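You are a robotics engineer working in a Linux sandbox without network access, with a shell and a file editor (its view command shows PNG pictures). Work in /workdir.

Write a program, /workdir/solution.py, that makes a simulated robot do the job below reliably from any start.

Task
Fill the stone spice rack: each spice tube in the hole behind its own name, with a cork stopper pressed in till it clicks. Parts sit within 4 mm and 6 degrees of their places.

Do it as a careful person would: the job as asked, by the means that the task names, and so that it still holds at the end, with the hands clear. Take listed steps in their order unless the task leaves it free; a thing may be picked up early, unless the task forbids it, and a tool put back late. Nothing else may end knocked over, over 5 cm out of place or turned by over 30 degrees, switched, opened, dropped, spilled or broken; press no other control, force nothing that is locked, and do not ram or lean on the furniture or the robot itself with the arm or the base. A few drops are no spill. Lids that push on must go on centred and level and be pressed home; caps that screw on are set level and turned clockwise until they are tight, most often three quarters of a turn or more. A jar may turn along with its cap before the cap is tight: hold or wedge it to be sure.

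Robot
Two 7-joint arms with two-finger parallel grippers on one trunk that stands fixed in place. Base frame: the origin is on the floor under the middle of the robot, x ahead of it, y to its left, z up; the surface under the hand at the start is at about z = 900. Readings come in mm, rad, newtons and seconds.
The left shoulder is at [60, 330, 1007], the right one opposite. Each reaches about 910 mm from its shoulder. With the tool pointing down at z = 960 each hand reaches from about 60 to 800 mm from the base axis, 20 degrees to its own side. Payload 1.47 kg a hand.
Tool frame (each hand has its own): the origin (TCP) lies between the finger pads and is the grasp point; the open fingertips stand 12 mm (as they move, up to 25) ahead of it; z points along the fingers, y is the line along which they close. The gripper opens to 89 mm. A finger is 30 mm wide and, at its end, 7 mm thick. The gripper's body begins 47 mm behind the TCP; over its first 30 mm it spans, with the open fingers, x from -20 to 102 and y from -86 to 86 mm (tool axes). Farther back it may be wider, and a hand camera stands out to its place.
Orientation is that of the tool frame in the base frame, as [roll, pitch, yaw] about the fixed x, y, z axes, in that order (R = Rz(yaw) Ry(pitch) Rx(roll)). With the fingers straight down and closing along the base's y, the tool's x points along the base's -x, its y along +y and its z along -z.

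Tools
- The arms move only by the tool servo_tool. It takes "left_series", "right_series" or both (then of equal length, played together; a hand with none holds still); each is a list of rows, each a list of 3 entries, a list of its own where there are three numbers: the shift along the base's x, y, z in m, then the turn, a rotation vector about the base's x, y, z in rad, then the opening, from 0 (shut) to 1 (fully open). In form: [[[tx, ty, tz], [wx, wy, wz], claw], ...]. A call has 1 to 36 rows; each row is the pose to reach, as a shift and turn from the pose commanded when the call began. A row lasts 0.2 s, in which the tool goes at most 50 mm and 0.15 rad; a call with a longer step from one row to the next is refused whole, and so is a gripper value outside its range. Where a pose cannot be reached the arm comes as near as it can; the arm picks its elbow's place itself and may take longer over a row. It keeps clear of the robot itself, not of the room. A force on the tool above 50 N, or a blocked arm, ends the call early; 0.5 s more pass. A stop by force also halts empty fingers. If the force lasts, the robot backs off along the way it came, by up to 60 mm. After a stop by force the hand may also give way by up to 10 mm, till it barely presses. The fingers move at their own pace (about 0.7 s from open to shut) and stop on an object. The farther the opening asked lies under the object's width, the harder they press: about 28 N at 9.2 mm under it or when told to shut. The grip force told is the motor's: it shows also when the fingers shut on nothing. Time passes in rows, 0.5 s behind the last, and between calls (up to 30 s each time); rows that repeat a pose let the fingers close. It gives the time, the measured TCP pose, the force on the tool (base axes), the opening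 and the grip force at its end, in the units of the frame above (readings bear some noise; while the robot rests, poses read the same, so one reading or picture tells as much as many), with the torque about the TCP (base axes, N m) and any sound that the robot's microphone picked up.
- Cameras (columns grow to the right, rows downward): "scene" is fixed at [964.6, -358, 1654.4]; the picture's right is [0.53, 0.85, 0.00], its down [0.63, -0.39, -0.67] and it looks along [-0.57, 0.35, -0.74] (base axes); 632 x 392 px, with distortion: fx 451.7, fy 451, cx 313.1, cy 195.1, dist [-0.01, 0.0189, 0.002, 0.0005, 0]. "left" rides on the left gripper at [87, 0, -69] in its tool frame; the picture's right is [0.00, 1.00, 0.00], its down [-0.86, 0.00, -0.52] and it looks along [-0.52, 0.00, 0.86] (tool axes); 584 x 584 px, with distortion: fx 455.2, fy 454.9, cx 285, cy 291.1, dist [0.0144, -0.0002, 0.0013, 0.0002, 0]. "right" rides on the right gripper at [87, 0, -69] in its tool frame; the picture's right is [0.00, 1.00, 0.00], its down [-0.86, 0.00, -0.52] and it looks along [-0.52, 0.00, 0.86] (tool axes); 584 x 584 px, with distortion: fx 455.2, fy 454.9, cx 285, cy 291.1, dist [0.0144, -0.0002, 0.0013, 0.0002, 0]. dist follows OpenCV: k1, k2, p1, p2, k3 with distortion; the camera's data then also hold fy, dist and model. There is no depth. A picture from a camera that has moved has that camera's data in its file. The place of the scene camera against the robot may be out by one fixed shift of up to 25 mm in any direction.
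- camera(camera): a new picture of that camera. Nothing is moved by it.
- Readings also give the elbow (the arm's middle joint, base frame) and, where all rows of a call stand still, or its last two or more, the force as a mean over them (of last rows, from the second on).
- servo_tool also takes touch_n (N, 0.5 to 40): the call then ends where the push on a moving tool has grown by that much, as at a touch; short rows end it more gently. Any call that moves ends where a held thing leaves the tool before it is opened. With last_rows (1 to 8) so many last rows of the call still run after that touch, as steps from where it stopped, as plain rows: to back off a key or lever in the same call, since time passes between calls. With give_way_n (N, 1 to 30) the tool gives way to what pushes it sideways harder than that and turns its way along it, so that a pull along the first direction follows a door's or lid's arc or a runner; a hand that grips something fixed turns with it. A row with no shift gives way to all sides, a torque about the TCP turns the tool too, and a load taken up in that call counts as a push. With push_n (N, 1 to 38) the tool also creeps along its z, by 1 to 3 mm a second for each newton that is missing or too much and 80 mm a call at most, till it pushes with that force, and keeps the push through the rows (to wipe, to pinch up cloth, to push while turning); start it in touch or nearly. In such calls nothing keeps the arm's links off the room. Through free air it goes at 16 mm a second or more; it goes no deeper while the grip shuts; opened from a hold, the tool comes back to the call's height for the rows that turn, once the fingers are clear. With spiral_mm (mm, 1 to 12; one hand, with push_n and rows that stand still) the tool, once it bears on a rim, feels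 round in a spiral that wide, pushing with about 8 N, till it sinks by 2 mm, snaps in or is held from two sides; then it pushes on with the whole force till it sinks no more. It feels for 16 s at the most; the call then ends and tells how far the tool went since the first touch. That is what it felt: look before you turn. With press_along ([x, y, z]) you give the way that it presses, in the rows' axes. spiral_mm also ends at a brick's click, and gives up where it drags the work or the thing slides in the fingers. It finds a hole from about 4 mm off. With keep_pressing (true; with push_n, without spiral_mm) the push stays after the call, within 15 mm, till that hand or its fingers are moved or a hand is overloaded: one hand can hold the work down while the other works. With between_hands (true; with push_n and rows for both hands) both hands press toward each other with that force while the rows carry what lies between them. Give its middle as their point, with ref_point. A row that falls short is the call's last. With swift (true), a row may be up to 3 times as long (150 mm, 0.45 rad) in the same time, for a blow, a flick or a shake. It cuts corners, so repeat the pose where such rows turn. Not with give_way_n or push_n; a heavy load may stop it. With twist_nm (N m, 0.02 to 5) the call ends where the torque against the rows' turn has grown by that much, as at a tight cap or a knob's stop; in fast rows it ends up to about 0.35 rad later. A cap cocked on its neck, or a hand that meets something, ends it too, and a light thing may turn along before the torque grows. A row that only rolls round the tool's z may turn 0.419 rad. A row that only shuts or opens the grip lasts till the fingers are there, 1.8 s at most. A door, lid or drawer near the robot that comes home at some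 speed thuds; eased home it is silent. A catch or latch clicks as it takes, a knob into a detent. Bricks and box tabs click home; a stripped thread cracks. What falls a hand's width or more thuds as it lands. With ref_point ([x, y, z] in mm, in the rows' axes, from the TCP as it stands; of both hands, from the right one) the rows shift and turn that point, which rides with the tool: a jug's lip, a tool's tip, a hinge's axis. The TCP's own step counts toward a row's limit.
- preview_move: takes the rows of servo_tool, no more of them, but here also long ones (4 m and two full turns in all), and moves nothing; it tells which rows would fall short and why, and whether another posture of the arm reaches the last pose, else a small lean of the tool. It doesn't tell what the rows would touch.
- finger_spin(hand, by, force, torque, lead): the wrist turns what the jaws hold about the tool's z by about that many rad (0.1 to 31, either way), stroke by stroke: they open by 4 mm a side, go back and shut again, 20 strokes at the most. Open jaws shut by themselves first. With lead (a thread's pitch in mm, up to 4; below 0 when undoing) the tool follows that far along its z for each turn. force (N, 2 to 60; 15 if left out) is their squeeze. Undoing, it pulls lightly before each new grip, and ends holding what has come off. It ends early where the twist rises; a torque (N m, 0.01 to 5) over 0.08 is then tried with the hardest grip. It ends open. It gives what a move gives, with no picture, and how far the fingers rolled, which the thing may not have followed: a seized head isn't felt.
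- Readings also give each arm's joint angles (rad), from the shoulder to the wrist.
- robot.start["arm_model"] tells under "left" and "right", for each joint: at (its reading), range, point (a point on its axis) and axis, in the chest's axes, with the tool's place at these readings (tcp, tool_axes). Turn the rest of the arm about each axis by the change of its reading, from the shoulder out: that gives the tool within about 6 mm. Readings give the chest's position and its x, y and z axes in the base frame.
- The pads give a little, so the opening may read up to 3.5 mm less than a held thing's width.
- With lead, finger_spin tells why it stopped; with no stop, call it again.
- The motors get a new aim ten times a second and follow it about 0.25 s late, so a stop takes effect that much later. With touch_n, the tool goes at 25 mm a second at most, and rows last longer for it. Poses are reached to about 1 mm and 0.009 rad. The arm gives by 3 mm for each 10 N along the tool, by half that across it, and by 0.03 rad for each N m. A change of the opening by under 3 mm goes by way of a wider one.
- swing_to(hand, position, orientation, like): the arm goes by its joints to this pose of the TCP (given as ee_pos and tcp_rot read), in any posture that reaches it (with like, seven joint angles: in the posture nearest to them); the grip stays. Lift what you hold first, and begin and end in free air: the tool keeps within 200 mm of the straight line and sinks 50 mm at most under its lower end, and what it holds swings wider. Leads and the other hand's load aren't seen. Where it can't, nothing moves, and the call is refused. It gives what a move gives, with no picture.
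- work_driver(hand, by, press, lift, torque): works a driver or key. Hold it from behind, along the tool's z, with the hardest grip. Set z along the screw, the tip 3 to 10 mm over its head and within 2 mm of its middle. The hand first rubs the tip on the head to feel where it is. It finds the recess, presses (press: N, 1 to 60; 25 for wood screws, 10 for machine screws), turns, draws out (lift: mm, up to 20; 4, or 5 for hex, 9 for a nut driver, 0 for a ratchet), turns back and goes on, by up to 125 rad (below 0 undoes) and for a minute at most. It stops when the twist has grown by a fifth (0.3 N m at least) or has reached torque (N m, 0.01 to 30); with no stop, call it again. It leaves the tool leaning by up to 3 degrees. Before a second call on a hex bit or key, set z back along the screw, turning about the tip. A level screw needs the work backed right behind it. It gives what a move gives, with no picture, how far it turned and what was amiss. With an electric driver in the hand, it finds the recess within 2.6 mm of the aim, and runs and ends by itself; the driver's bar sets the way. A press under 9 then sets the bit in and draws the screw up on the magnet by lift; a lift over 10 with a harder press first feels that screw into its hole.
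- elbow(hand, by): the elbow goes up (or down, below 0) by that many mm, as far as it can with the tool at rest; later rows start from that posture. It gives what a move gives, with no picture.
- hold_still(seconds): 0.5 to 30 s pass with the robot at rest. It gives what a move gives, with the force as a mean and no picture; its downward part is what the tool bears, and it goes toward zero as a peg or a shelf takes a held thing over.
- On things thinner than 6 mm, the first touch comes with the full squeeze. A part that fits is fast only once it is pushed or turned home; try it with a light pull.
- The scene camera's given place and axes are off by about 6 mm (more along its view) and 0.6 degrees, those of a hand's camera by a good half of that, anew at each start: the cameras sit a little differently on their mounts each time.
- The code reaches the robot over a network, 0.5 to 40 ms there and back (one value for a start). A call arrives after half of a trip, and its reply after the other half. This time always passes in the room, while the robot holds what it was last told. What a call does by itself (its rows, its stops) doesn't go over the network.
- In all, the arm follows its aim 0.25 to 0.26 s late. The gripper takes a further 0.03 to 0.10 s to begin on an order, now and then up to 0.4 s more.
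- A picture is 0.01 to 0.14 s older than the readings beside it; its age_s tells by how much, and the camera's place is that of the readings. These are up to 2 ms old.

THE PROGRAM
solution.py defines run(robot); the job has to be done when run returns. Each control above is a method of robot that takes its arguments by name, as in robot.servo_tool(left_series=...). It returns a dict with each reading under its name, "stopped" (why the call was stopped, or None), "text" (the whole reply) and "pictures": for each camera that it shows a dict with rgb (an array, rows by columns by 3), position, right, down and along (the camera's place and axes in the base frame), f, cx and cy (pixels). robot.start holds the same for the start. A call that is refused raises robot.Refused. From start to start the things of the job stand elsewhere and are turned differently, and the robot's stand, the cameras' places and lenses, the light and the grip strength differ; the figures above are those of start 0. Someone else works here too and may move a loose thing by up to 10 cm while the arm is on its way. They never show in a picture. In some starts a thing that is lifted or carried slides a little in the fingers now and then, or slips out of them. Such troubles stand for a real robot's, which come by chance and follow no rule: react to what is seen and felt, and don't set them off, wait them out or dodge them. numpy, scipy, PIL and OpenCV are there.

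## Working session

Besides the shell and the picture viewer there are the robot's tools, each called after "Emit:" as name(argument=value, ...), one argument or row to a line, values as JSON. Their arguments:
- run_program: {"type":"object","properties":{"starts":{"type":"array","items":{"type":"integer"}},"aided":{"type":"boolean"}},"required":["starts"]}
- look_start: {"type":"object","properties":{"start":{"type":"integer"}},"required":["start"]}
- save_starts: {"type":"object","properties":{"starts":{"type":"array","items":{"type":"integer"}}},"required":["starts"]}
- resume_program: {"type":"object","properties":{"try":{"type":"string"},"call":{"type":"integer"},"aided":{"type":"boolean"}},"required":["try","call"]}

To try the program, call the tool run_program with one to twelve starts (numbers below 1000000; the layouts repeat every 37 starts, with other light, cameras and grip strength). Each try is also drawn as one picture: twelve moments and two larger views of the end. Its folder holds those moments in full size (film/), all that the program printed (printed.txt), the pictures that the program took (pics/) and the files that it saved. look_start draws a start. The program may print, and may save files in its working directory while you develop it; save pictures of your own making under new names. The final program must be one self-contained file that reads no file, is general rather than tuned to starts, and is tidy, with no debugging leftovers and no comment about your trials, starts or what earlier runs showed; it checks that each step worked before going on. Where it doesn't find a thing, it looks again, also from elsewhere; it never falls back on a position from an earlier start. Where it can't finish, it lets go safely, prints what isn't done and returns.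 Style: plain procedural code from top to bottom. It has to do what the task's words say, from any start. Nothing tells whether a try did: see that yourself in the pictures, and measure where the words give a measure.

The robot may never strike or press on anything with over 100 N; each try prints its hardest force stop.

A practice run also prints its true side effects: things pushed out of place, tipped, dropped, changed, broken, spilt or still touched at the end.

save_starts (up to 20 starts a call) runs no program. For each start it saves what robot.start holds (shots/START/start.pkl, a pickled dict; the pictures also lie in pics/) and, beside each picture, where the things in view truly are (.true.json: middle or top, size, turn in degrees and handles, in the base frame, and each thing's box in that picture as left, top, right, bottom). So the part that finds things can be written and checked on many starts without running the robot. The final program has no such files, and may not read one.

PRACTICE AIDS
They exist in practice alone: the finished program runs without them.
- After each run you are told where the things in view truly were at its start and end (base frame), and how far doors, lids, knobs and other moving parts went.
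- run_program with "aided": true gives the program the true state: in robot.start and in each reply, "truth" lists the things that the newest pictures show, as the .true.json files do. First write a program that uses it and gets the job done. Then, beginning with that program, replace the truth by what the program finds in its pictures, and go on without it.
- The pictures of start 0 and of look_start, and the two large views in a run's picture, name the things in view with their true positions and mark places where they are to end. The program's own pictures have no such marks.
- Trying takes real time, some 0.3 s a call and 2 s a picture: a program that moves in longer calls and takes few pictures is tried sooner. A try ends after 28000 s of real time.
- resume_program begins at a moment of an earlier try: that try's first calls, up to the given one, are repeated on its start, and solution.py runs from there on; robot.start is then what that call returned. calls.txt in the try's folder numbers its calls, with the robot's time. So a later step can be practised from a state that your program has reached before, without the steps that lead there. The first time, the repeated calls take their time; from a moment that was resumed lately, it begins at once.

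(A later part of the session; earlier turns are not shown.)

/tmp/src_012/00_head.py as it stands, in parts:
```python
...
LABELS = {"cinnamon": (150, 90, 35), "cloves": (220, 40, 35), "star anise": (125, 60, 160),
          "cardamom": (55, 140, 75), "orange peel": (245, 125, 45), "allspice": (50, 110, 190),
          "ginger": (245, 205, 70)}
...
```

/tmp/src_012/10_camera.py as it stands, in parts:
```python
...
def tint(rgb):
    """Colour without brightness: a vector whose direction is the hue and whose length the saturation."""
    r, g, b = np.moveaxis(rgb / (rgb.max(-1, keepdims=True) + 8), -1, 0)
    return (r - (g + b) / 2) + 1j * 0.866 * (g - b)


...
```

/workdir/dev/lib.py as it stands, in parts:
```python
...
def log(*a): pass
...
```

View /workdir/dev/v.jpg

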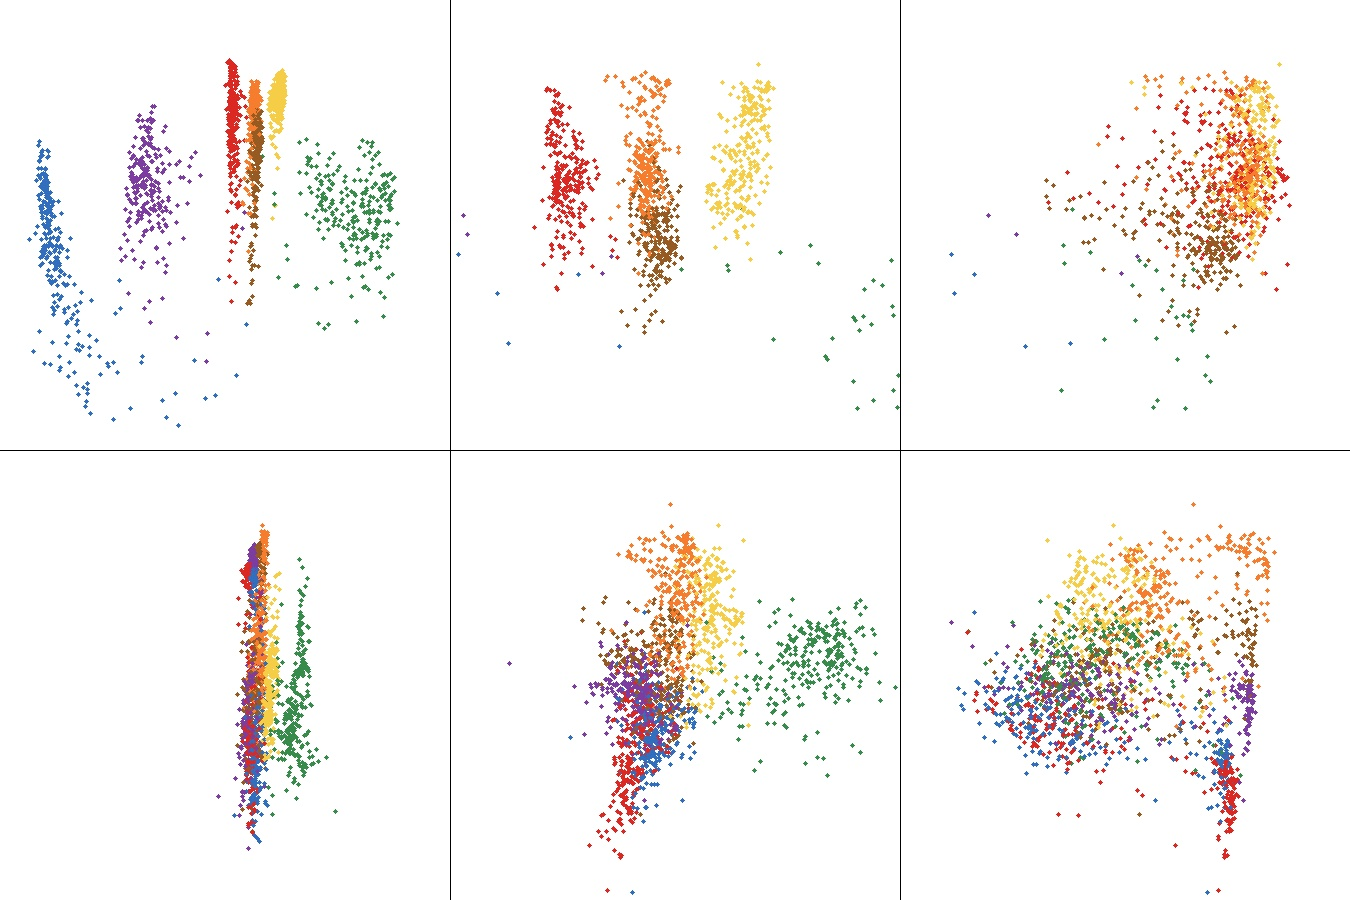

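```bash
cd /workdir && cat > dev/t14.py <<'E'
exec(open('/workdir/dev/lib.py').read())
rows=pickle.load(open('/workdir/dev/colours.pkl','rb'))
for n in LABELS:
    t=np.array([tint(np.median(r['wall'],0)) for r in rows if r['name']==n and r['wall'] is not None]); 
    t2=np.array([tint(r['wall']).mean() for r in rows if r['name']==n and r['wall'] is not None]); 
    print(n,len(t),'label hue %.2f'%np.angle(tint(np.array(LABELS[n],float))),np.percentile(np.angle(t),[0,1,10,50,90,99,100]),np.percentile(np.angle(t2),[0,1,10,50,90,99,100]))
by={}
for r in rows: by.setdefault((r['run'],r['k']),{})[r['name']]=r
for key in ('wall','top'):
  for q in (20,50,80):
    d=[np.log(np.percentile(b['orange peel'][key][:,0],q)/np.percentile(b['cinnamon'][key][:,0],q)) for b in by.values() if all(n in b and b[n][key] is not None for n in ('cinnamon','orange peel'))]
    print(key,q,len(d),np.percentile(d,[0,1,5,25,50,75,100]))
for key in ('wall','top'):
  for n in ('cinnamon','orange peel'):
    for q in (20,50,80):
      d=[np.log(np.percentile(r[key][:,0],q)/r['wood'][0]) for r in rows if r['name']==n and r[key] is not None and not np.isnan(r['wood'][0])]
      print(key,n,q,len(d),np.percentile(d,[0,1,5,25,50,75,95,99,100]))
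E
python dev/t14.py
```

```text
cinnamon 258 label hue 0.50 [0.31 0.33 0.38 0.44 0.49 0.52 0.52] [0.3  0.34 0.39 0.43 0.46 0.48 0.48]
cloves 308 label hue 0.02 [0.   0.03 0.06 0.1  0.17 0.27 0.29] [0.03 0.04 0.06 0.11 0.18 0.24 0.3 ]
star anise 276 label hue -1.40 [-1.45 -1.44 -1.31 -1.1  -0.81 -0.25  0.27] [-1.39 -1.38 -1.29 -1.05 -0.77 -0.3   0.13]
cardamom 290 label hue 2.32 [0.52 0.73 1.3  1.87 2.28 2.37 2.4 ] [0.64 0.91 1.24 1.77 2.18 2.25 2.27]
orange peel 310 label hue 0.41 [0.25 0.29 0.36 0.4  0.45 0.49 0.51] [0.27 0.32 0.35 0.38 0.42 0.44 0.45]
allspice 309 label hue -2.54 [-2.73 -2.63 -2.56 -2.45 -1.9  -0.13  0.3 ] [-2.59 -2.56 -2.49 -2.39 -1.98 -0.32  0.38]
ginger 297 label hue 0.83 [0.61 0.62 0.66 0.75 0.82 0.84 0.85] [0.61 0.62 0.65 0.74 0.8  0.83 0.86]
wall 20 104 [-0.02  0.01  0.11  0.37  0.52  0.63  1.14]
wall 50 104 [0.08 0.08 0.13 0.37 0.5  0.62 0.9 ]
wall 80 104 [-0.06 -0.06  0.09  0.31  0.44  0.55  0.8 ]
top 20 110 [-0.38 -0.36 -0.11  0.18  0.33  0.49  0.89]
top 50 110 [-0.44 -0.42 -0.13  0.24  0.37  0.55  1.01]
top 80 110 [-0.23 -0.22 -0.11  0.35  0.43  0.5   0.83]
wall cinnamon 20 258 [-1.53 -1.46 -1.34 -1.07 -0.98 -0.86 -0.64 -0.47 -0.34]
wall cinnamon 50 258 [-1.37 -1.31 -1.11 -0.92 -0.82 -0.69 -0.5  -0.36 -0.31]
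wall cinnamon 80 258 [-1.23 -1.08 -0.91 -0.7  -0.58 -0.47 -0.27 -0.23 -0.16]
wall orange peel 20 310 [-1.08 -0.97 -0.88 -0.71 -0.57 -0.43 -0.13  0.    0.01]
wall orange peel 50 310 [-1.   -0.88 -0.71 -0.55 -0.46 -0.31 -0.01  0.03  0.05]
wall orange peel 80 310 [-0.95 -0.75 -0.61 -0.4  -0.27 -0.09  0.04  0.07  0.09]
top cinnamon 20 279 [-1.73 -1.47 -1.37 -1.1  -0.94 -0.82 -0.68 -0.54 -0.5 ]
top cinnamon 50 279 [-1.52 -1.13 -1.03 -0.85 -0.69 -0.57 -0.41 -0.36 -0.21]
top cinnamon 80 279 [-1.13 -0.98 -0.83 -0.6  -0.48 -0.39 -0.29 -0.22 -0.15]
top orange peel 20 320 [-1.23 -1.11 -1.05 -0.82 -0.64 -0.5  -0.31 -0.22 -0.14]
top orange peel 50 320 [-1.03 -0.93 -0.75 -0.52 -0.32 -0.14 -0.04 -0.01  0.14]
top orange peel 80 320 [-0.83 -0.77 -0.51 -0.16 -0.03  0.01  0.06  0.1   0.23]
```

```bash
cd /workdir && grep '^plan\|SETBACK\|^pot\|^putting' runs/012_start35/log.txt | cut -c1-170; grep -B5 'SETBACK the left' runs/012_start35/log.txt | cut -c1-330; grep -h '^plan' runs/012_start*/log.txt | awk '{print $(NF)}' | sort | uniq -c; grep -h 'is_seated' runs/012_start*/log.txt | awk '{print $NF}' | sort -n | head -8 | xargs; grep -h -A1 'SLID' runs/012_start*/log.txt | grep -v '^--' | paste - - | cut -c1-150
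```

```text
pot [ 820.  -552.5  900. ]
plan 6 ginger right 0.4 [31. 82.] None
putting 0.0 [30.88 10.  ]
plan 5 allspice left 11.2 [ 13. -70.] [520. -80. 900.]
putting 0.0 [ 12.72 -42.  ]
plan 5 allspice left 4.0 [ 55. -42.] None
putting 2.2 [ 55.18 -70.  ]
plan 4 orange peel left 5.0 [49.  2.] None
putting 1.7 [ 48.99 -70.  ]
SETBACK the left hand was held up on its way
putting 0.0 [ 48.99 -34.  ]
plan 4 orange peel left 3.0 [ 49. -34.] None
putting 2.1 [ 48.76 -74.  ]
plan 3 cardamom left 3.7 [37. 10.] None
putting 2.0 [ 37.3 -70. ]
SETBACK the left hand was held up on its way
putting 0.0 [ 37.3 -34. ]
plan 3 cardamom left 2.2 [ 43. -34.] None
putting 1.5 [ 42.63 -70.  ]
plan 2 star anise left 2.6 [ 37. -70.] None
putting 1.1 [ 36.9 -70. ]
plan 1 cloves left 1.3 [ 31. -18.] None
putting 1.3 [ 31.28 -70.  ]
plan 0 cinnamon left 0.9 [ 31. -18.] None
putting 0.7 [ 30.6 -70. ]
plan 0 None right 2.1 [37. 10.] None
putting 1.0 [36.9 66. ]
plan 1 None right 1.4 [37. 18.] None
putting 1.0 [37.01 70.  ]
plan 2 None right 1.2 [ 37. -14.] None
putting 1.0 [37.3 70. ]
plan 3 None right 1.2 [37.  2.] None
putting 0.8 [36.9 70. ]
plan 4 None right 1.4 [37.  2.] None
putting 1.4 [37.01 74.  ]
plan 5 None right 6.4 [ 43. -42.] None
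putting 1.4 [43.09 66.  ]
plan 6 None left inf [   6. -150.] None
SETBACK no hand can get there
plan 6 None left inf [   6. -150.] None
SETBACK no hand can get there
plan 6 None left inf [   6. -150.] None
SETBACK no hand can get there
plan 6 None left inf [   6. -150.] None
SETBACK no hand can get there
TRUTH held [ 0.34 -0.66  0.09] 0 
check_rack [ 0.15 -0.03 -0.  ] 1.0 214
  #124 t184.1 servo l  [ 703.7 -101.5 1141.2] [-70.1  49. ] F [0.0, 0.3, 0.0] g 26.5 el [ 320  298 1148] q [ 3.1 -1.  -1.8  0.9 -0.7  1.  -0.5] ['left hand out of reach, approached as far as the arm can: row 3 (row 3: joint 1 at its end (1 is at the shoulder); short by 8.0 mm and 0.0 rad)']
  #125 t184.9 servo l  [ 703.4 -103.5 1140.4] [-70.1  49. ] F [0.2, 0.5, -1.2] g 26.5 el [ 329  300 1136] q [ 3.1 -1.1 -1.6  0.9 -0.8  1.  -0.4] ['left hand out of reach, approached as far as the arm can: row 1 (row 1: joint 1 at its end (1 is at the shoulder); short by 6.0 mm and 0.0 rad)']
  #126 t185.7 servo l  [ 703.4 -104.3 1140.2] [-70.1  49. ] F [0.2, 0.1, 0.1] g 26.5 el [ 328  297 1136] q [ 3.1 -1.1 -1.6  0.9 -0.8  1.  -0.4] ['left hand out of reach, approached as far as the arm can: row 1 (row 1: joint 1 at its end (1 is at the shoulder); short by 5.0 mm and 0.0 rad)']
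SETBACK the left hand was held up on its way
--
check_rack [-0.02 -0.11 -0.  ] 1.0 230
  #176 t266.3 servo l  [ 683.6  -59.8 1140.8] [-70.   37.5] F [-0.4, 0.6, -0.5] g 26.8 el [ 306  299 1172] q [ 3.1 -0.9 -1.8  0.9 -0.6  1.2 -0.5] 
  #177 t268.4 servo l {'touch_n': 4} [ 699.7  -66.3 1103.4] [-70.   37.5] F [0.3, -0.5, 0.8] g 26.8 el [ 324  301 1135] q [ 3.1 -1.1 -1.6  0.9 -1.   1.2 -0.4] ['left hand out of reach, approached as far as the arm can: row 2 (row 2: joint 1 at its end (1 is at the shoulder); short by 26.0 mm and 0.0 rad)']
  #178 t269.6 servo l {'touch_n': 4} [ 705.7  -67.2 1090.2] [-69.6  37.5] F [0.4, 0.2, -0.7] g 26.8 el [ 330  299 1129] q [ 3.1 -1.1 -1.6  0.8 -1.   1.2 -0.4] ['left hand out of reach, approached as far as the arm can: row 1 (row 1: joint 1 at its end (1 is at the shoulder); short by 15.0 mm and 0.0 rad)']
  #179 t271.2 servo l {'touch_n': 4} [ 714.2  -70.4 1063.4] [-69.6  37.5] F [0.8, -0.2, -1.4] g 26.8 el [ 332  300 1118] q [ 3.1 -1.2 -1.6  0.9 -1.   1.2 -0.4] ['left hand out of reach, approached as far as the arm can: row 1 (row 1: joint 1 at its end (1 is at the shoulder); short by 17.0 mm and 0.0 rad)']
SETBACK the left hand was held up on its way
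     15 900.]
    176 None
0.7 0.75 0.75 0.76 0.77 0.78 0.78 0.79
see_held [-0.5  -0.12 -0.75] 0.3 1.44 0.99 SLID	TRUTH held [-0.69  0.03 -0.45] 0 
see_held [-0.5  -0.12 -1.12] 0.0 1.41 0.93 SLID	TRUTH held [-0.82  0.03 -1.51] 0 
see_held [ 0.   -0.12  0.75] 2.0 1.35 1.16 SLID	TRUTH held [-0.89  0.52 -1.36] 2 
see_held [ 0.   -0.12  0.75] 2.0 1.3 1.11 SLID	TRUTH held [ 0.09 -0.05 -0.74] 0 
see_held [-0.25 -0.62  8.62] -0.9 1.21 0.47 SLID	TRUTH held [ 0.07  0.35 -0.07] 1 
see_held [ 0.   -0.62  7.88] -0.9 1.1 0.43 SLID	TRUTH held [-0.2  -0.08 -0.89] 1 
see_held [0.   0.   2.25] 0.0 1.23 0.83 SLID	TRUTH held [ 0.87  0.46 -1.05] 0 
see_held [-1.   -0.12  0.38] 0.0 1.45 0.67 SLID	TRUTH held [0.19 0.45 0.74] 0 
see_held [-1.25  0.   -0.38] -0.3 1.45 0.61 SLID	TRUTH held [ 0.53 -0.53  0.13] 0 
see_held [ 0.    0.   12.38] 0.6 1.29 0.56 SLID	TRUTH held [ 0.18  0.17 -1.02] 0 
see_held [ 0.5   0.   -1.12] 0.0 1.27 1.13 SLID	TRUTH held [-0.72 -0.32 -0.69] 0 
see_held [-0.5  -0.12  0.  ] 0.0 0.96 0.83 SLID	TRUTH held [-0.49 -0.13 -0.02] 1 
see_held [-0.25  0.   -0.38] 0.3 1.23 1.04 SLID	TRUTH held [-0.47 -0.51  0.19] 0 
see_held [-0.25 -0.12  5.62] -1.1 1.24 0.58 SLID	TRUTH held [-0.05 -0.14 -1.17] 1 
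see_held [-0.25  0.    4.12] 0.0 0.97 0.39 SLID	TRUTH held [0.28 0.12 0.43] 1 
see_held [0.  0.  4.5] 0.3 1.21 0.52 SLID	TRUTH held [-0.38 -0.11  0.42] 1 
see_held [-2.75  0.    0.38] -7.7 0.82 0.67 SLID	TRUTH held [ 0.28 -1.11  0.57] 0 
see_held [-1.25 -0.5   6.75] -1.4 0.83 0.69 SLID	TRUTH held [-0.69  1.15  6.53] 8 BIG
see_held [-1.5  -0.12  4.5 ] -2.3 0.83 0.68 SLID	TRUTH held [ 0.32 -0.01  4.96] 2 BIG
see_held [ 0.25 -0.12  1.88] 0.9 1.39 1.26 SLID	TRUTH held [-0.24  0.69  1.76] 1 
see_held [-0.5  0.   0. ] -0.3 1.3 1.18 SLID	TRUTH held [ 0.36 -0.33 -0.1 ] 0 
```

View /workdir/runs/012_start35/film.png

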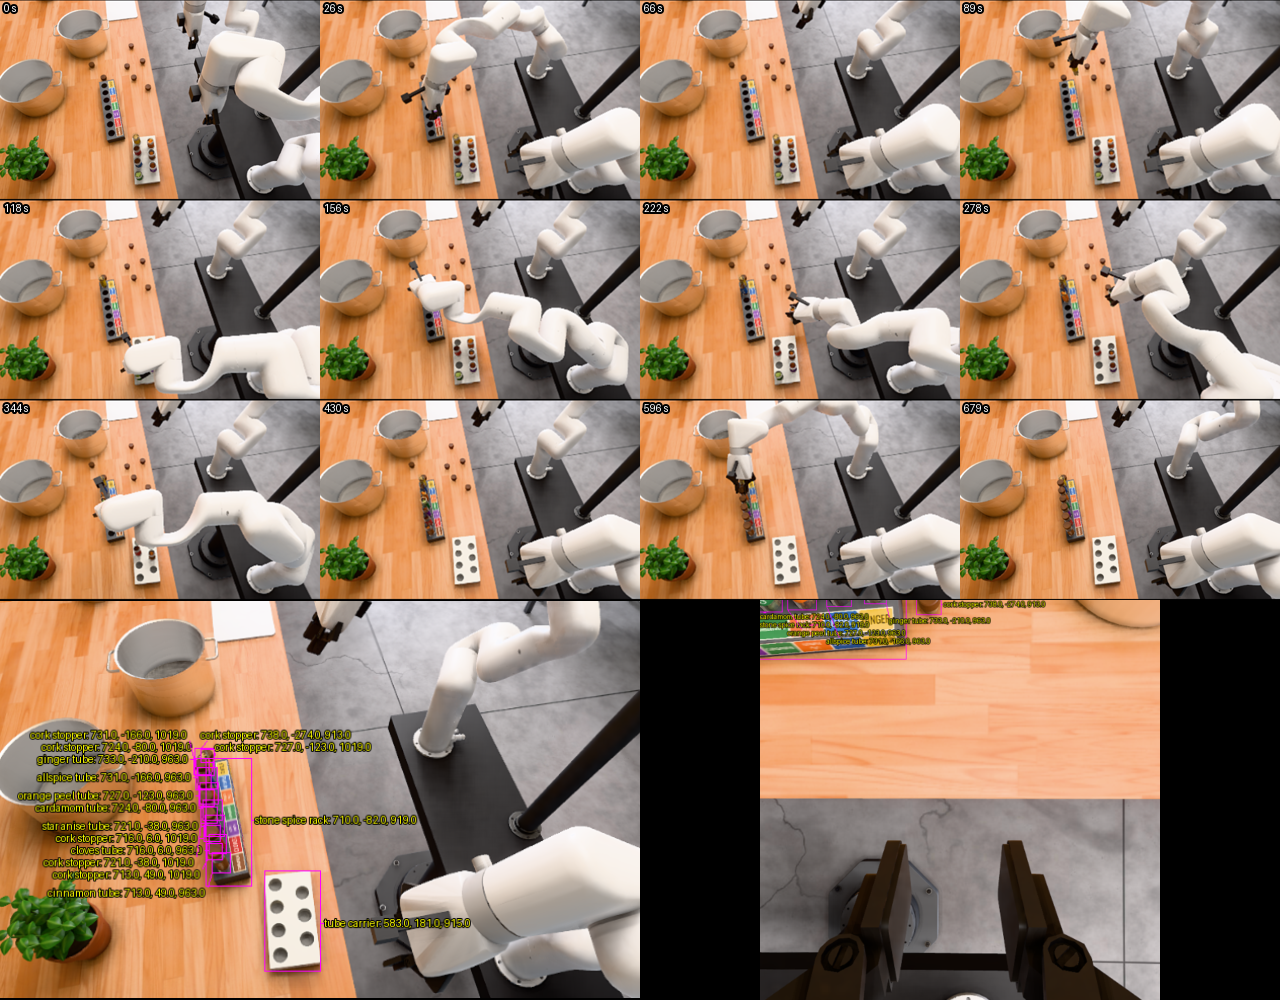

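```bash
cd /workdir && cat src/00_head.py src/10_camera.py src/15_shapes.py src/20_rack.py
```

```text
"""Fills the stone spice rack: each tube into the hole behind its name, then a cork pressed into each tube.

Lengths are in mm, angles in rad, places in the robot's base frame. The hands work leaning away from
the robot with their cameras on top: that gives them more reach, and the cameras look straight down.
A hand's attitude is a heading (the way it points, seen from above) and a tilt (from straight down).
"""
import itertools

import cv2
import numpy as np
from scipy.ndimage import gaussian_filter1d
from scipy.optimize import least_squares, linear_sum_assignment
from scipy.spatial.transform import Rotation

UP = np.array([0.0, 0.0, 1.0])
TABLE = 900.0

# The rack, in its own frame.
LABELS = {"cinnamon": (150, 90, 35), "cloves": (220, 40, 35), "star anise": (125, 60, 160),
          "cardamom": (55, 140, 75), "orange peel": (245, 125, 45), "allspice": (50, 110, 190),
          "ginger": (245, 205, 70)}
RACK_HALF = np.array([157.5, 37.5])
RACK_TOP = TABLE + 38
PITCH = 43.0
HOLES = np.array([(PITCH * k, 14.2) for k in range(-3, 4)])
HOLE_RADIUS = 14.3
HOLE_FLOOR = TABLE + 8
STRIP = (-34.8, -6.1)
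LABEL_HALF = 20.0

# The parts. band: radius, lower and upper height and top bevel of what shows best (a tube's label, a cork's head).
# top: the height of the surface that shows from above (the spice, the cork's top).
# grip: the height at which the tool's axis crosses the part's; ahead: how far that lies ahead of the TCP.
# seat: the height of the part's foot when it is in place. open, loose: finger gaps to take it and to let go.
TUBE = {"radius": 13.5, "height": 110.0, "band": (13.6, 41.5, 86.0, 0.0), "top": 74.0, "grip": 88.0,
        "ahead": 7.0, "seat": HOLE_FLOOR, "open": 36.0, "loose": 33.0}
CORK = {"radius": 15.0, "height": 27.0, "band": (15.0, 15.7, 26.0, 1.25), "top": 27.0, "grip": 20.5,
        "ahead": 15.5, "seat": HOLE_FLOOR + 97, "open": 42.0, "loose": 36.0}
TALLEST = CORK["seat"] + CORK["height"]
POT_RADIUS, POT_TOP, POT_HANDLE = 118.0, TABLE + 150, 45.0

# The robot.
SHOULDERS = {"left": np.array([60.0, 330.0, 1007.0]), "right": np.array([60.0, -330.0, 1007.0])}
WRIST_BEHIND, WRIST_ASIDE, ARM_SPAN = 247.0, 76.0, 632.0
FULL_GAP = 89.0
CAMERA_AT = np.array([87.0, 0.0, -69.0])
CAMERA_AXES = np.array([[0, -0.8556, -0.5176], [1, 0, 0], [0, -0.5176, 0.8556]])
LOOK_TILT = np.radians(31)
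HAND_BOXES = [((-28, -55, -80), (28, 55, -47)), ((-38, -55, -160), (38, 55, -80)),
              ((-60, -40, -125), (-28, 40, -85)), ((28, -30, -110), (110, 30, -58)),
              ((-48, -48, -300), (48, 48, -160))]
FREE_HEIGHT = TABLE + 190
CARRY_HEIGHT = TABLE + 240
SURVEY_HEIGHT = TABLE + 340
TILTS = np.radians([6, 13, 19, 25, 31, 37, 43, 49, 55, 60])
HEADINGS = np.radians(np.arange(-150, 151, 4))


class Setback(Exception):
    """A step did not work out; the program looks again and goes on from what it finds."""


def finger_boxes(gap):
    """One finger with its links as boxes in the tool frame."""
    inner, tip = gap / 2, np.sqrt(55.0 ** 2 - (gap / 2 - 9) ** 2) - 29.9
    return [((-15, inner, tip - 8), (15, inner + 7, tip)),
            ((-16, inner, tip - 48), (16, inner + 13.5, tip - 8)),
            ((-19, inner, tip - 62), (19, inner + 32, tip - 42)),
            ((-12, inner + 10, tip - 85), (12, 60 + 0.6 * inner, tip - 55))]
# ---------------------------------------------------------------- pictures


def flat(angle):
    return np.array([np.cos(angle), np.sin(angle), 0.0])


def at_height(point, z):
    return np.array([point[0], point[1], z], float)


def wrap(angle):
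    return (angle + np.pi) % (2 * np.pi) - np.pi


def make_view(picture, mount=np.zeros(6), gap=None):
    """A picture with its camera; mount is the camera's shift and turn from its given place."""
    u, _, vt = np.linalg.svd(np.stack([picture["right"], picture["down"], picture["along"]], 1).astype(float))
    rgb = np.asarray(picture["rgb"], np.float32)
    view = {"given": (np.array(picture["position"], float), u @ vt),
            "K": np.array([[picture["f"], 0, picture["cx"]], [0, picture.get("fy", picture["f"]), picture["cy"]],
                           [0, 0, 1.0]]),
            "dist": np.array(picture.get("dist", np.zeros(5)), float),
            "rgb": rgb, "log": np.log(cv2.GaussianBlur(rgb, (0, 0), 0.7) + 14),
            "free": np.ones(rgb.shape[:2], np.float32)}
    view["free"][[0, 1, -2, -1]] = view["free"][:, [0, 1, -2, -1]] = 0
    view = remount(view, mount)
    if gap is not None:
        mask_fingers(view, gap)
    return view


def remount(view, mount):
    place, axes = view["given"]
    return {**view, "mount": mount, "at": place + axes @ mount[:3],
            "axes": axes @ Rotation.from_rotvec(mount[3:]).as_matrix()}


def project(view, points):
    q = (np.asarray(points, float) - view["at"]) @ view["axes"]
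    depth = np.maximum(q[..., 2], 1e-3)
    x, y = np.clip(q[..., 0] / depth, -1.6, 1.6), np.clip(q[..., 1] / depth, -1.6, 1.6)
    k1, k2, p1, p2, k3 = view["dist"]
    r2 = np.minimum(x * x + y * y, 1.5)
    gain = 1 + r2 * (k1 + r2 * (k2 + r2 * k3))
    u = x * gain + 2 * p1 * x * y + p2 * (r2 + 2 * x * x)
    v = y * gain + p1 * (r2 + 2 * y * y) + 2 * p2 * x * y
    return np.stack([u, v], -1) * np.diag(view["K"])[:2] + view["K"][:2, 2]


def onto_plane(view, pixels, z):
    """Where the rays of these pixels meet the level plane at height z."""
    plain = cv2.undistortPoints(np.asarray(pixels, float).reshape(-1, 1, 2), view["K"], view["dist"]).reshape(-1, 2)
    rays = np.c_[plain, np.ones(len(plain))] @ view["axes"].T
    return view["at"] + rays * ((z - view["at"][2]) / rays[:, 2])[:, None]


def read_pixels(image, pixels):
    listed = np.zeros((-(-pixels[..., 0].size // 1024) * 1024, 2), np.float32)
    listed[:pixels[..., 0].size] = pixels.reshape(-1, 2)
    values = cv2.remap(image, listed.reshape(-1, 1024, 2), None, cv2.INTER_LINEAR)
    return values.reshape((-1,) + image.shape[2:])[:pixels[..., 0].size].reshape(pixels.shape[:-1] + image.shape[2:])


def sample(view, layer, points):
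    return read_pixels(view[layer], project(view, points))


def level_grid(middle, span, step, z):
    ticks = np.arange(-span, span + step / 2, step)
    x, y = np.meshgrid(middle[0] + ticks, middle[1] + ticks, indexing="ij")
    return np.stack([x, y, np.full_like(x, z)], -1)


def blank_out(view, corners, margin=3):
    """Marks the outline of these points as hidden."""
    hull = cv2.convexHull(np.round(project(view, corners)).astype(np.int32))
    cv2.fillConvexPoly(view["free"], hull, 0)
    cv2.polylines(view["free"], [hull], True, 0, 2 * margin)


def mask_fingers(view, gap):
    place, axes = view["given"]
    tool = axes @ CAMERA_AXES.T
    tcp = place - tool @ CAMERA_AT
    for low, high in finger_boxes(gap):
        for side in (1, -1):
            corners = np.array(list(itertools.product(*zip(low, high)))) * [1, side, 1]
            blank_out(view, tcp + corners @ tool.T, 3 if view["mount"].any() else 24)


def find_edges(view, points, normals, reach, sign=0):
    """Shift along each normal to the strongest edge (sign: +1 grows brighter, 0 any change), and its strength."""
    steps = np.linspace(-reach - 0.5, reach + 0.5, int(8 * reach) + 5)
    pixels = project(view, points[:, None] + steps[:, None] * normals[:, None])
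    slope = gaussian_filter1d(read_pixels(view["log"], pixels), 1.0, axis=1, order=1, mode="nearest")
    slope /= np.linalg.norm(pixels[:, -1] - pixels[:, 0], axis=1)[:, None, None] / (len(steps) - 1) + 1e-6
    slope = sign * slope.mean(2) if sign else np.sqrt((slope ** 2).mean(2))
    best = 1 + np.argmax(slope[:, 1:-1] * (1 - 0.4 * (steps[1:-1] / reach) ** 2), 1)
    before, peak, after = (slope[np.arange(len(points)), best + k] for k in (-1, 0, 1))
    fine = np.clip(0.5 * (before - after) / np.minimum(before - 2 * peak + after, -1e-6), -1, 1)
    shift = steps[best] + fine * (steps[1] - steps[0])
    seen = read_pixels(view["free"], pixels).min(1) > 0.99
    return shift, np.where(seen, np.maximum(peak, 1e-3), 0)


def shifted_sum(layer, offsets, step):
    """For each cell, the sum of the layer at these offsets (mm) from it."""
    cells = np.round(np.asarray(offsets)[:, :2] / step).astype(int)
    pad = np.abs(cells).max() + 1
    wide = cv2.copyMakeBorder(layer, pad, pad, pad, pad, cv2.BORDER_CONSTANT, value=0)
    total = np.zeros_like(layer)
    for i, j in cells + pad:
        total += wide[i:i + layer.shape[0], j:j + layer.shape[1]]
    return total


def tint(rgb):
    """Colour without brightness: a vector whose direction is the hue and whose length the saturation."""
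    r, g, b = np.moveaxis(rgb / (rgb.max(-1, keepdims=True) + 8), -1, 0)
    return (r - (g + b) / 2) + 1j * 0.866 * (g - b)


def like_label(rgb, name):
    """0 to 1: how well colours fit the label of this spice."""
    seen, wanted = tint(rgb), tint(np.array(LABELS[name], float))
    hue = np.exp(-(np.angle(seen * np.conj(wanted)) / 0.35) ** 2)
    return (hue * np.clip((np.abs(seen) - 0.12) / 0.15, 0, 1)).astype(np.float32)


def colour_gap(seen, wanted, cast=0.0):
    """How much two colours differ; their brightness counts for less than their hue."""
    miss = np.log(np.asarray(seen, float) + 25) - np.log(np.asarray(wanted, float) + 25) - cast
    shade = miss.mean(-1, keepdims=True)
    return ((miss - shade) ** 2).sum(-1) + 0.5 * shade[..., 0] ** 2


def name_colours(colours, names):
    """Gives each colour one of the names; the light's strength and cast are fitted along with it."""
    seen, wanted = np.asarray(colours, float), np.array([LABELS[name] for name in names], float)
    cast = np.log(seen + 25).mean(0) - np.log(wanted + 25).mean(0)
    return [names[k] for k in linear_sum_assignment(colour_gap(seen[:, None], wanted[None], cast))[1]]
# ---------------------------------------------------------------- round things in pictures


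def unit(vector):
    return vector / (np.linalg.norm(vector, axis=-1, keepdims=True) + 1e-9)


def flat_ring(count):
    angles = np.arange(count) * 2 * np.pi / count
    return np.c_[np.cos(angles), np.sin(angles), np.zeros(count)]


def ring_map(views, grid, radius, faint=0.04):
    """For each cell of a level grid, how clearly (0 to 1) the views show a circle of this radius round it."""
    step = grid[1, 0, 0] - grid[0, 0, 0]
    ticks = np.arange(-int(radius / step) - 3, int(radius / step) + 4) * step
    spoke = ticks[:, None] + 1j * ticks[None]
    ring = np.exp(-((np.abs(spoke) - radius) / step) ** 2)
    ring /= ring.sum()
    facing = ring * np.exp(2j * np.angle(spoke))
    total, in_view = 0, 0
    for view in views:
        pixels = project(view, grid)
        image = cv2.GaussianBlur(read_pixels(view["log"], pixels), (0, 0), 0.6)
        free = cv2.erode(read_pixels(view["free"], pixels), np.ones((3, 3)))
        slope = np.gradient(image, axis=0) + 1j * np.gradient(image, axis=1)
        edge = (slope ** 2).mean(2)
        edge *= free / (np.abs(edge) + faint ** 2)
        total += sum(cv2.filter2D(np.float32(part(edge)), -1, part(facing), borderType=cv2.BORDER_CONSTANT)
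                     for part in (np.real, np.imag))
        in_view += cv2.filter2D(free, -1, ring, borderType=cv2.BORDER_CONSTANT)
    return total / np.maximum(in_view + 0.1, 0.6)


def peaks(score, grid, least, apart, count):
    """The places of the highest scores, no two of them close together."""
    score, found = score.copy(), []
    while len(found) < count and score.max() > least:
        cell = np.unravel_index(np.argmax(score), score.shape)
        found.append(grid[cell])
        score[np.linalg.norm(grid - grid[cell], axis=-1) < apart] = -np.inf
    return found


def band_outline(eye, foot, axis, radius, low, high, bevel):
    """Points on the outline of a band round an axis, each with the direction that crosses the outline there.

    The outline is the upper circle, the near halves of the lower circle and of the bevel, and the two sides.
    """
    to_eye = eye - foot - axis * ((eye - foot) @ axis)
    near, distance = unit(to_eye + 1e-6), np.linalg.norm(to_eye)
    edge = np.arccos(min(radius / max(distance, 1e-6), 1.0))
    arcs = [(radius, high, angle, 0) for angle in np.arange(48) * np.pi / 24]
    if bevel:
        arcs += [(radius - bevel, high + bevel, angle, 0) for angle in np.linspace(-1.2, 1.2, 13)]
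    if distance > radius + 4:
        arcs += [(radius, low, angle, 0) for angle in np.linspace(-edge, edge, 21)]
        arcs += [(radius, z, angle, 1) for z in np.arange(low + 5, high - 4, 6) for angle in (edge, -edge)]
    radii, heights, angles, upright = np.array(arcs).T[..., None]
    spokes = np.cos(angles) * near + np.sin(angles) * np.cross(axis, near)
    points = foot + radii * spokes + heights * axis
    return points, unit(np.cross(points - eye, np.where(upright, axis, np.cross(axis, spokes))))


def outline_score(view, points, across):
    """How strongly (0 to 1) the picture shows edges at these points; leading axes of points are kept."""
    half = across * np.linalg.norm(points - view["at"], axis=-1, keepdims=True) / view["K"][0, 0]
    one, two = project(view, points + half), project(view, points - half)
    contrast = np.linalg.norm(read_pixels(view["log"], one) - read_pixels(view["log"], two), axis=-1)
    free = read_pixels(view["free"], one)
    return (contrast / (contrast + 0.15) * free).sum(-1) / (free.sum(-1) + 0.1 * free.shape[-1])


def fit_outline(views, shape, pose_of, start, reaches, spread):
    """Moves a band (shape: radius, low, high, bevel) onto the edges in the views.

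    pose_of turns the numbers that are fitted into the band's foot and axis; spread is how far each may stray.
    Gives the numbers and the share of the outline in view that lies on an edge.
    """
    numbers, share = np.array(start, float), 0.0
    for reach in reaches:
        foot, axis = pose_of(numbers)
        marks, in_view = [], 0
        for view in views:
            points, across = band_outline(view["at"], foot, axis, *shape)
            shift, strength = find_edges(view, points, across, reach)
            marks.append(np.c_[points - foot, across, shift][strength > 0.015])
            in_view += (strength > 0).sum()
        marks = np.vstack(marks)
        if len(marks) < 15:
            return numbers, 0.0

        def misses(trial):
            new_foot, new_axis = pose_of(trial)
            moved = new_foot - foot + np.cross(np.cross(axis, new_axis), marks[:, :3])
            return np.r_[(moved * marks[:, 3:6]).sum(1) - marks[:, 6], 0.2 * (trial - start) / spread]

        fit = least_squares(misses, numbers, loss="cauchy", f_scale=reach / 4, x_scale=spread)
        numbers, share = fit.x, (np.abs(fit.fun[:len(marks)]) < 0.45).sum() / in_view
    return numbers, share


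def fit_standing(views, shape, foot, reaches=(2.0, 1.0, 0.7), rise=0.01):
    """Refines the foot of an upright thing (rise: how unsure its height is); also gives the share that fits."""
    return fit_outline(views, shape, lambda place: (place, UP), foot, reaches, np.array([5.0, 5.0, rise]))
# ---------------------------------------------------------------- seeing the rack


def on_body(pose, local, z):
    """Base-frame points of a thing that lies flat at pose (x, y, heading)."""
    local = np.asarray(local, float)
    return at_height(pose, z) + local[..., :1] * flat(pose[2]) + local[..., 1:2] * flat(pose[2] + np.pi / 2)


def hole_place(pose, hole, z=RACK_TOP):
    return on_body(pose, HOLES[hole], z)


def rack_outline(empty_holes):
    """Points and normals of the edges on the rack's top that grow brighter along the normal."""
    ring = flat_ring(24)[:, :2]
    points = [HOLES[k] + HOLE_RADIUS * ring for k in empty_holes]
    normals = [ring] * len(points)
    along, across = np.arange(-146, 147, 4.0), np.linspace(-30.5, -10.5, 7)
    for y, sign in ((STRIP[1], -1), (STRIP[0], 1)):
        points.append(np.c_[along, np.full_like(along, y)])
        normals.append(np.tile([0, sign], (len(along), 1)))
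    for x, _ in HOLES:
        for side in (1, -1):
            points.append(np.c_[np.full_like(across, x + side * LABEL_HALF), across])
            normals.append(np.tile([side, 0], (len(across), 1)))
    kinds = np.concatenate([np.full(len(p), 0 if k < len(empty_holes) else 1 if k < len(empty_holes) + 2 else 2)
                            for k, p in enumerate(points)])
    return np.vstack(points), np.vstack(normals).astype(float), kinds


def search_rack(view, middle, span, names=None):
    """The rack's rough pose, from its grey top and its row of labels."""
    step = 3.0
    grid = level_grid(middle, span + 160, step, RACK_TOP)
    rgb, free = sample(view, "rgb", grid), sample(view, "free", grid)
    colour, bright = tint(rgb), rgb.max(-1)
    wood = np.abs(colour) > 0.2
    if wood.sum() < 50:
        return np.array([middle[0], middle[1], 0.0])
    wood_tint = np.median(colour[wood].real) + 1j * np.median(colour[wood].imag)
    stone = np.clip(3 - 4 * np.abs(colour) / abs(wood_tint), 0, 1) * (bright < 0.85 * np.median(bright[wood]))
    stone = ((stone - 0.3) * free).astype(np.float32)
    unlike_wood = np.clip(np.abs(np.angle(colour * np.conj(wood_tint))) / 0.3 - 0.3, 0, 1)
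    labels = {name: like_label(rgb, name) * unlike_wood * free for name in LABELS}
    layers = [labels[name] for name in names] if names else [np.max(list(labels.values()), 0)] * 7
    layers = [layer.astype(np.float32) for layer in layers]
    top = [(x, y) for x in np.linspace(-152, 152, 15) for y in (0, 33)]
    beside = [(x, 46) for x in np.linspace(-150, 150, 8)] + [(x, y) for x in (-166, 166) for y in (0, 15, 30)]
    label = np.array([(x, y) for x in (-15, 0, 15) for y in (-28, -11)])
    best = (-np.inf, None)
    for heading in np.radians(np.arange(0, 360, 2.5)):
        origin = (0, 0, heading)
        score = shifted_sum(stone, on_body(origin, top, 0), step)
        score -= 0.5 * shifted_sum(stone, on_body(origin, beside, 0), step)
        for (x, _), layer in zip(HOLES, layers):
            score += shifted_sum(layer, on_body(origin, label + [x, 0], 0), step)
        cell = np.unravel_index(np.argmax(score), score.shape)
        if score[cell] > best[0]:
            best = (score[cell], np.array([*grid[cell][:2], heading]))
    return best[1]


def rack_misses(view, pose, marks):
    """How far (mm) each marked edge pixel lies from its place on the rack."""
    pixels, local, normals, _ = marks
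    return ((onto_plane(view, pixels, RACK_TOP) - on_body(pose, local, RACK_TOP))
            * on_body((0, 0, pose[2]), normals, 0)).sum(1)


def fit_rack(view, start, empty_holes, trust=0.0):
    """Refines the pose on the edges of holes and labels: pose, edge marks, share of the edges in view that fit.

    With trust, the pose is held toward the one given, so that a small piece of the rack is enough.
    A camera that hasn't been calibrated may show the rack a little too large or too small.
    """
    local, normals, kinds = rack_outline(empty_holes)
    stiffness = np.r_[trust * np.array([1, 1, 300]), 0.5, 0.5, 0.5, 1e3 if view["mount"].any() else 20]
    first = numbers = np.r_[start, 0, 0, 0, 0]
    for reach in (2.0, 1.2) if trust else (7.0, 4.0, 2.0, 1.2):
        points = on_body(numbers, local * (1 + numbers[6]), RACK_TOP)
        towards = on_body((0, 0, numbers[2]), normals, 0)
        shift, strength = find_edges(view, points, towards, reach, 1)
        good = strength > 0.03
        if good.sum() < (8 if trust else 40):
            return numbers[:3], None, 0.0
        marks = (project(view, points + shift[:, None] * towards)[good], local[good], normals[good], kinds[good])
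        leverage = (marks[1] * marks[2]).sum(1)
        fit = least_squares(lambda v: np.r_[rack_misses(view, v, marks) - v[3:6][marks[3]] - v[6] * leverage,
                                            stiffness * (v - first)],
                            numbers, loss="cauchy", f_scale=reach / 4, x_scale=[1, 1, 0.01, 1, 1, 1, 0.01])
        numbers = fit.x
    close = np.abs(fit.fun[:good.sum()]) < 0.6
    pinned = trust > 0 or (np.abs(marks[2][close, 0]) > 0.7).sum() >= 12
    return numbers[:3], tuple(m[close] for m in marks), pinned * close.sum() / (strength > 0).sum()


def label_colours(view, pose):
    """The colour of each label on the rack; None where it is hidden."""
    patch = np.array([(x, y) for x in np.linspace(-16, 16, 9) for y in (-31.5, -30, -11, -9.5)])
    colours = []
    for x, _ in HOLES:
        points = on_body(pose, patch + [x, 0], RACK_TOP)
        seen = sample(view, "free", points) > 0.99
        colours.append(np.median(sample(view, "rgb", points)[seen], 0) if seen.sum() > 10 else None)
    return colours


def overhang(view, pose):
    """How much the rack's top differs in colour from end to end: much where the pose is out by a hole."""
    points = on_body(pose, [[(x, y) for y in range(0, 33, 4)] for x in np.arange(-3.5, 4) * PITCH], RACK_TOP)
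    free, rgb = sample(view, "free", points) > 0.99, sample(view, "rgb", points)
    colours = np.array([tint(np.median(row[seen], 0)) for row, seen in zip(rgb, free) if seen.sum() > 2] or [0])
    return np.abs(colours - np.median(colours.real) - 1j * np.median(colours.imag)).max() + 8 - len(colours)


def solve_mount(sightings, pose):
    """The camera's error on its mount and the rack's pose that agree with all sightings, and the misfit in mm."""
    def misses(v):
        parts = [(rack_misses(remount(view, v[:6]), v[6:9], marks) - v[9 + 3 * k:12 + 3 * k][marks[3]])
                 * 250 / (view["at"][2] - RACK_TOP) for k, (view, marks) in enumerate(sightings)]
        return np.concatenate(parts + [v[:3] * 0.05, v[3:6] * 30, v[9:] * 0.5])

    extra = 3 * len(sightings)
    start = np.r_[np.zeros(6), pose, np.zeros(extra)]
    scale = np.r_[1, 1, 1, 0.003, 0.003, 0.003, 1, 1, 0.005, np.ones(extra)]
    fit = least_squares(misses, start, x_scale=scale)
    fit = least_squares(misses, fit.x, x_scale=scale, loss="soft_l1", f_scale=0.2)
    return fit.x[:6], fit.x[6:9], float(np.sqrt(np.mean(fit.fun[:-6 - extra] ** 2)))
```

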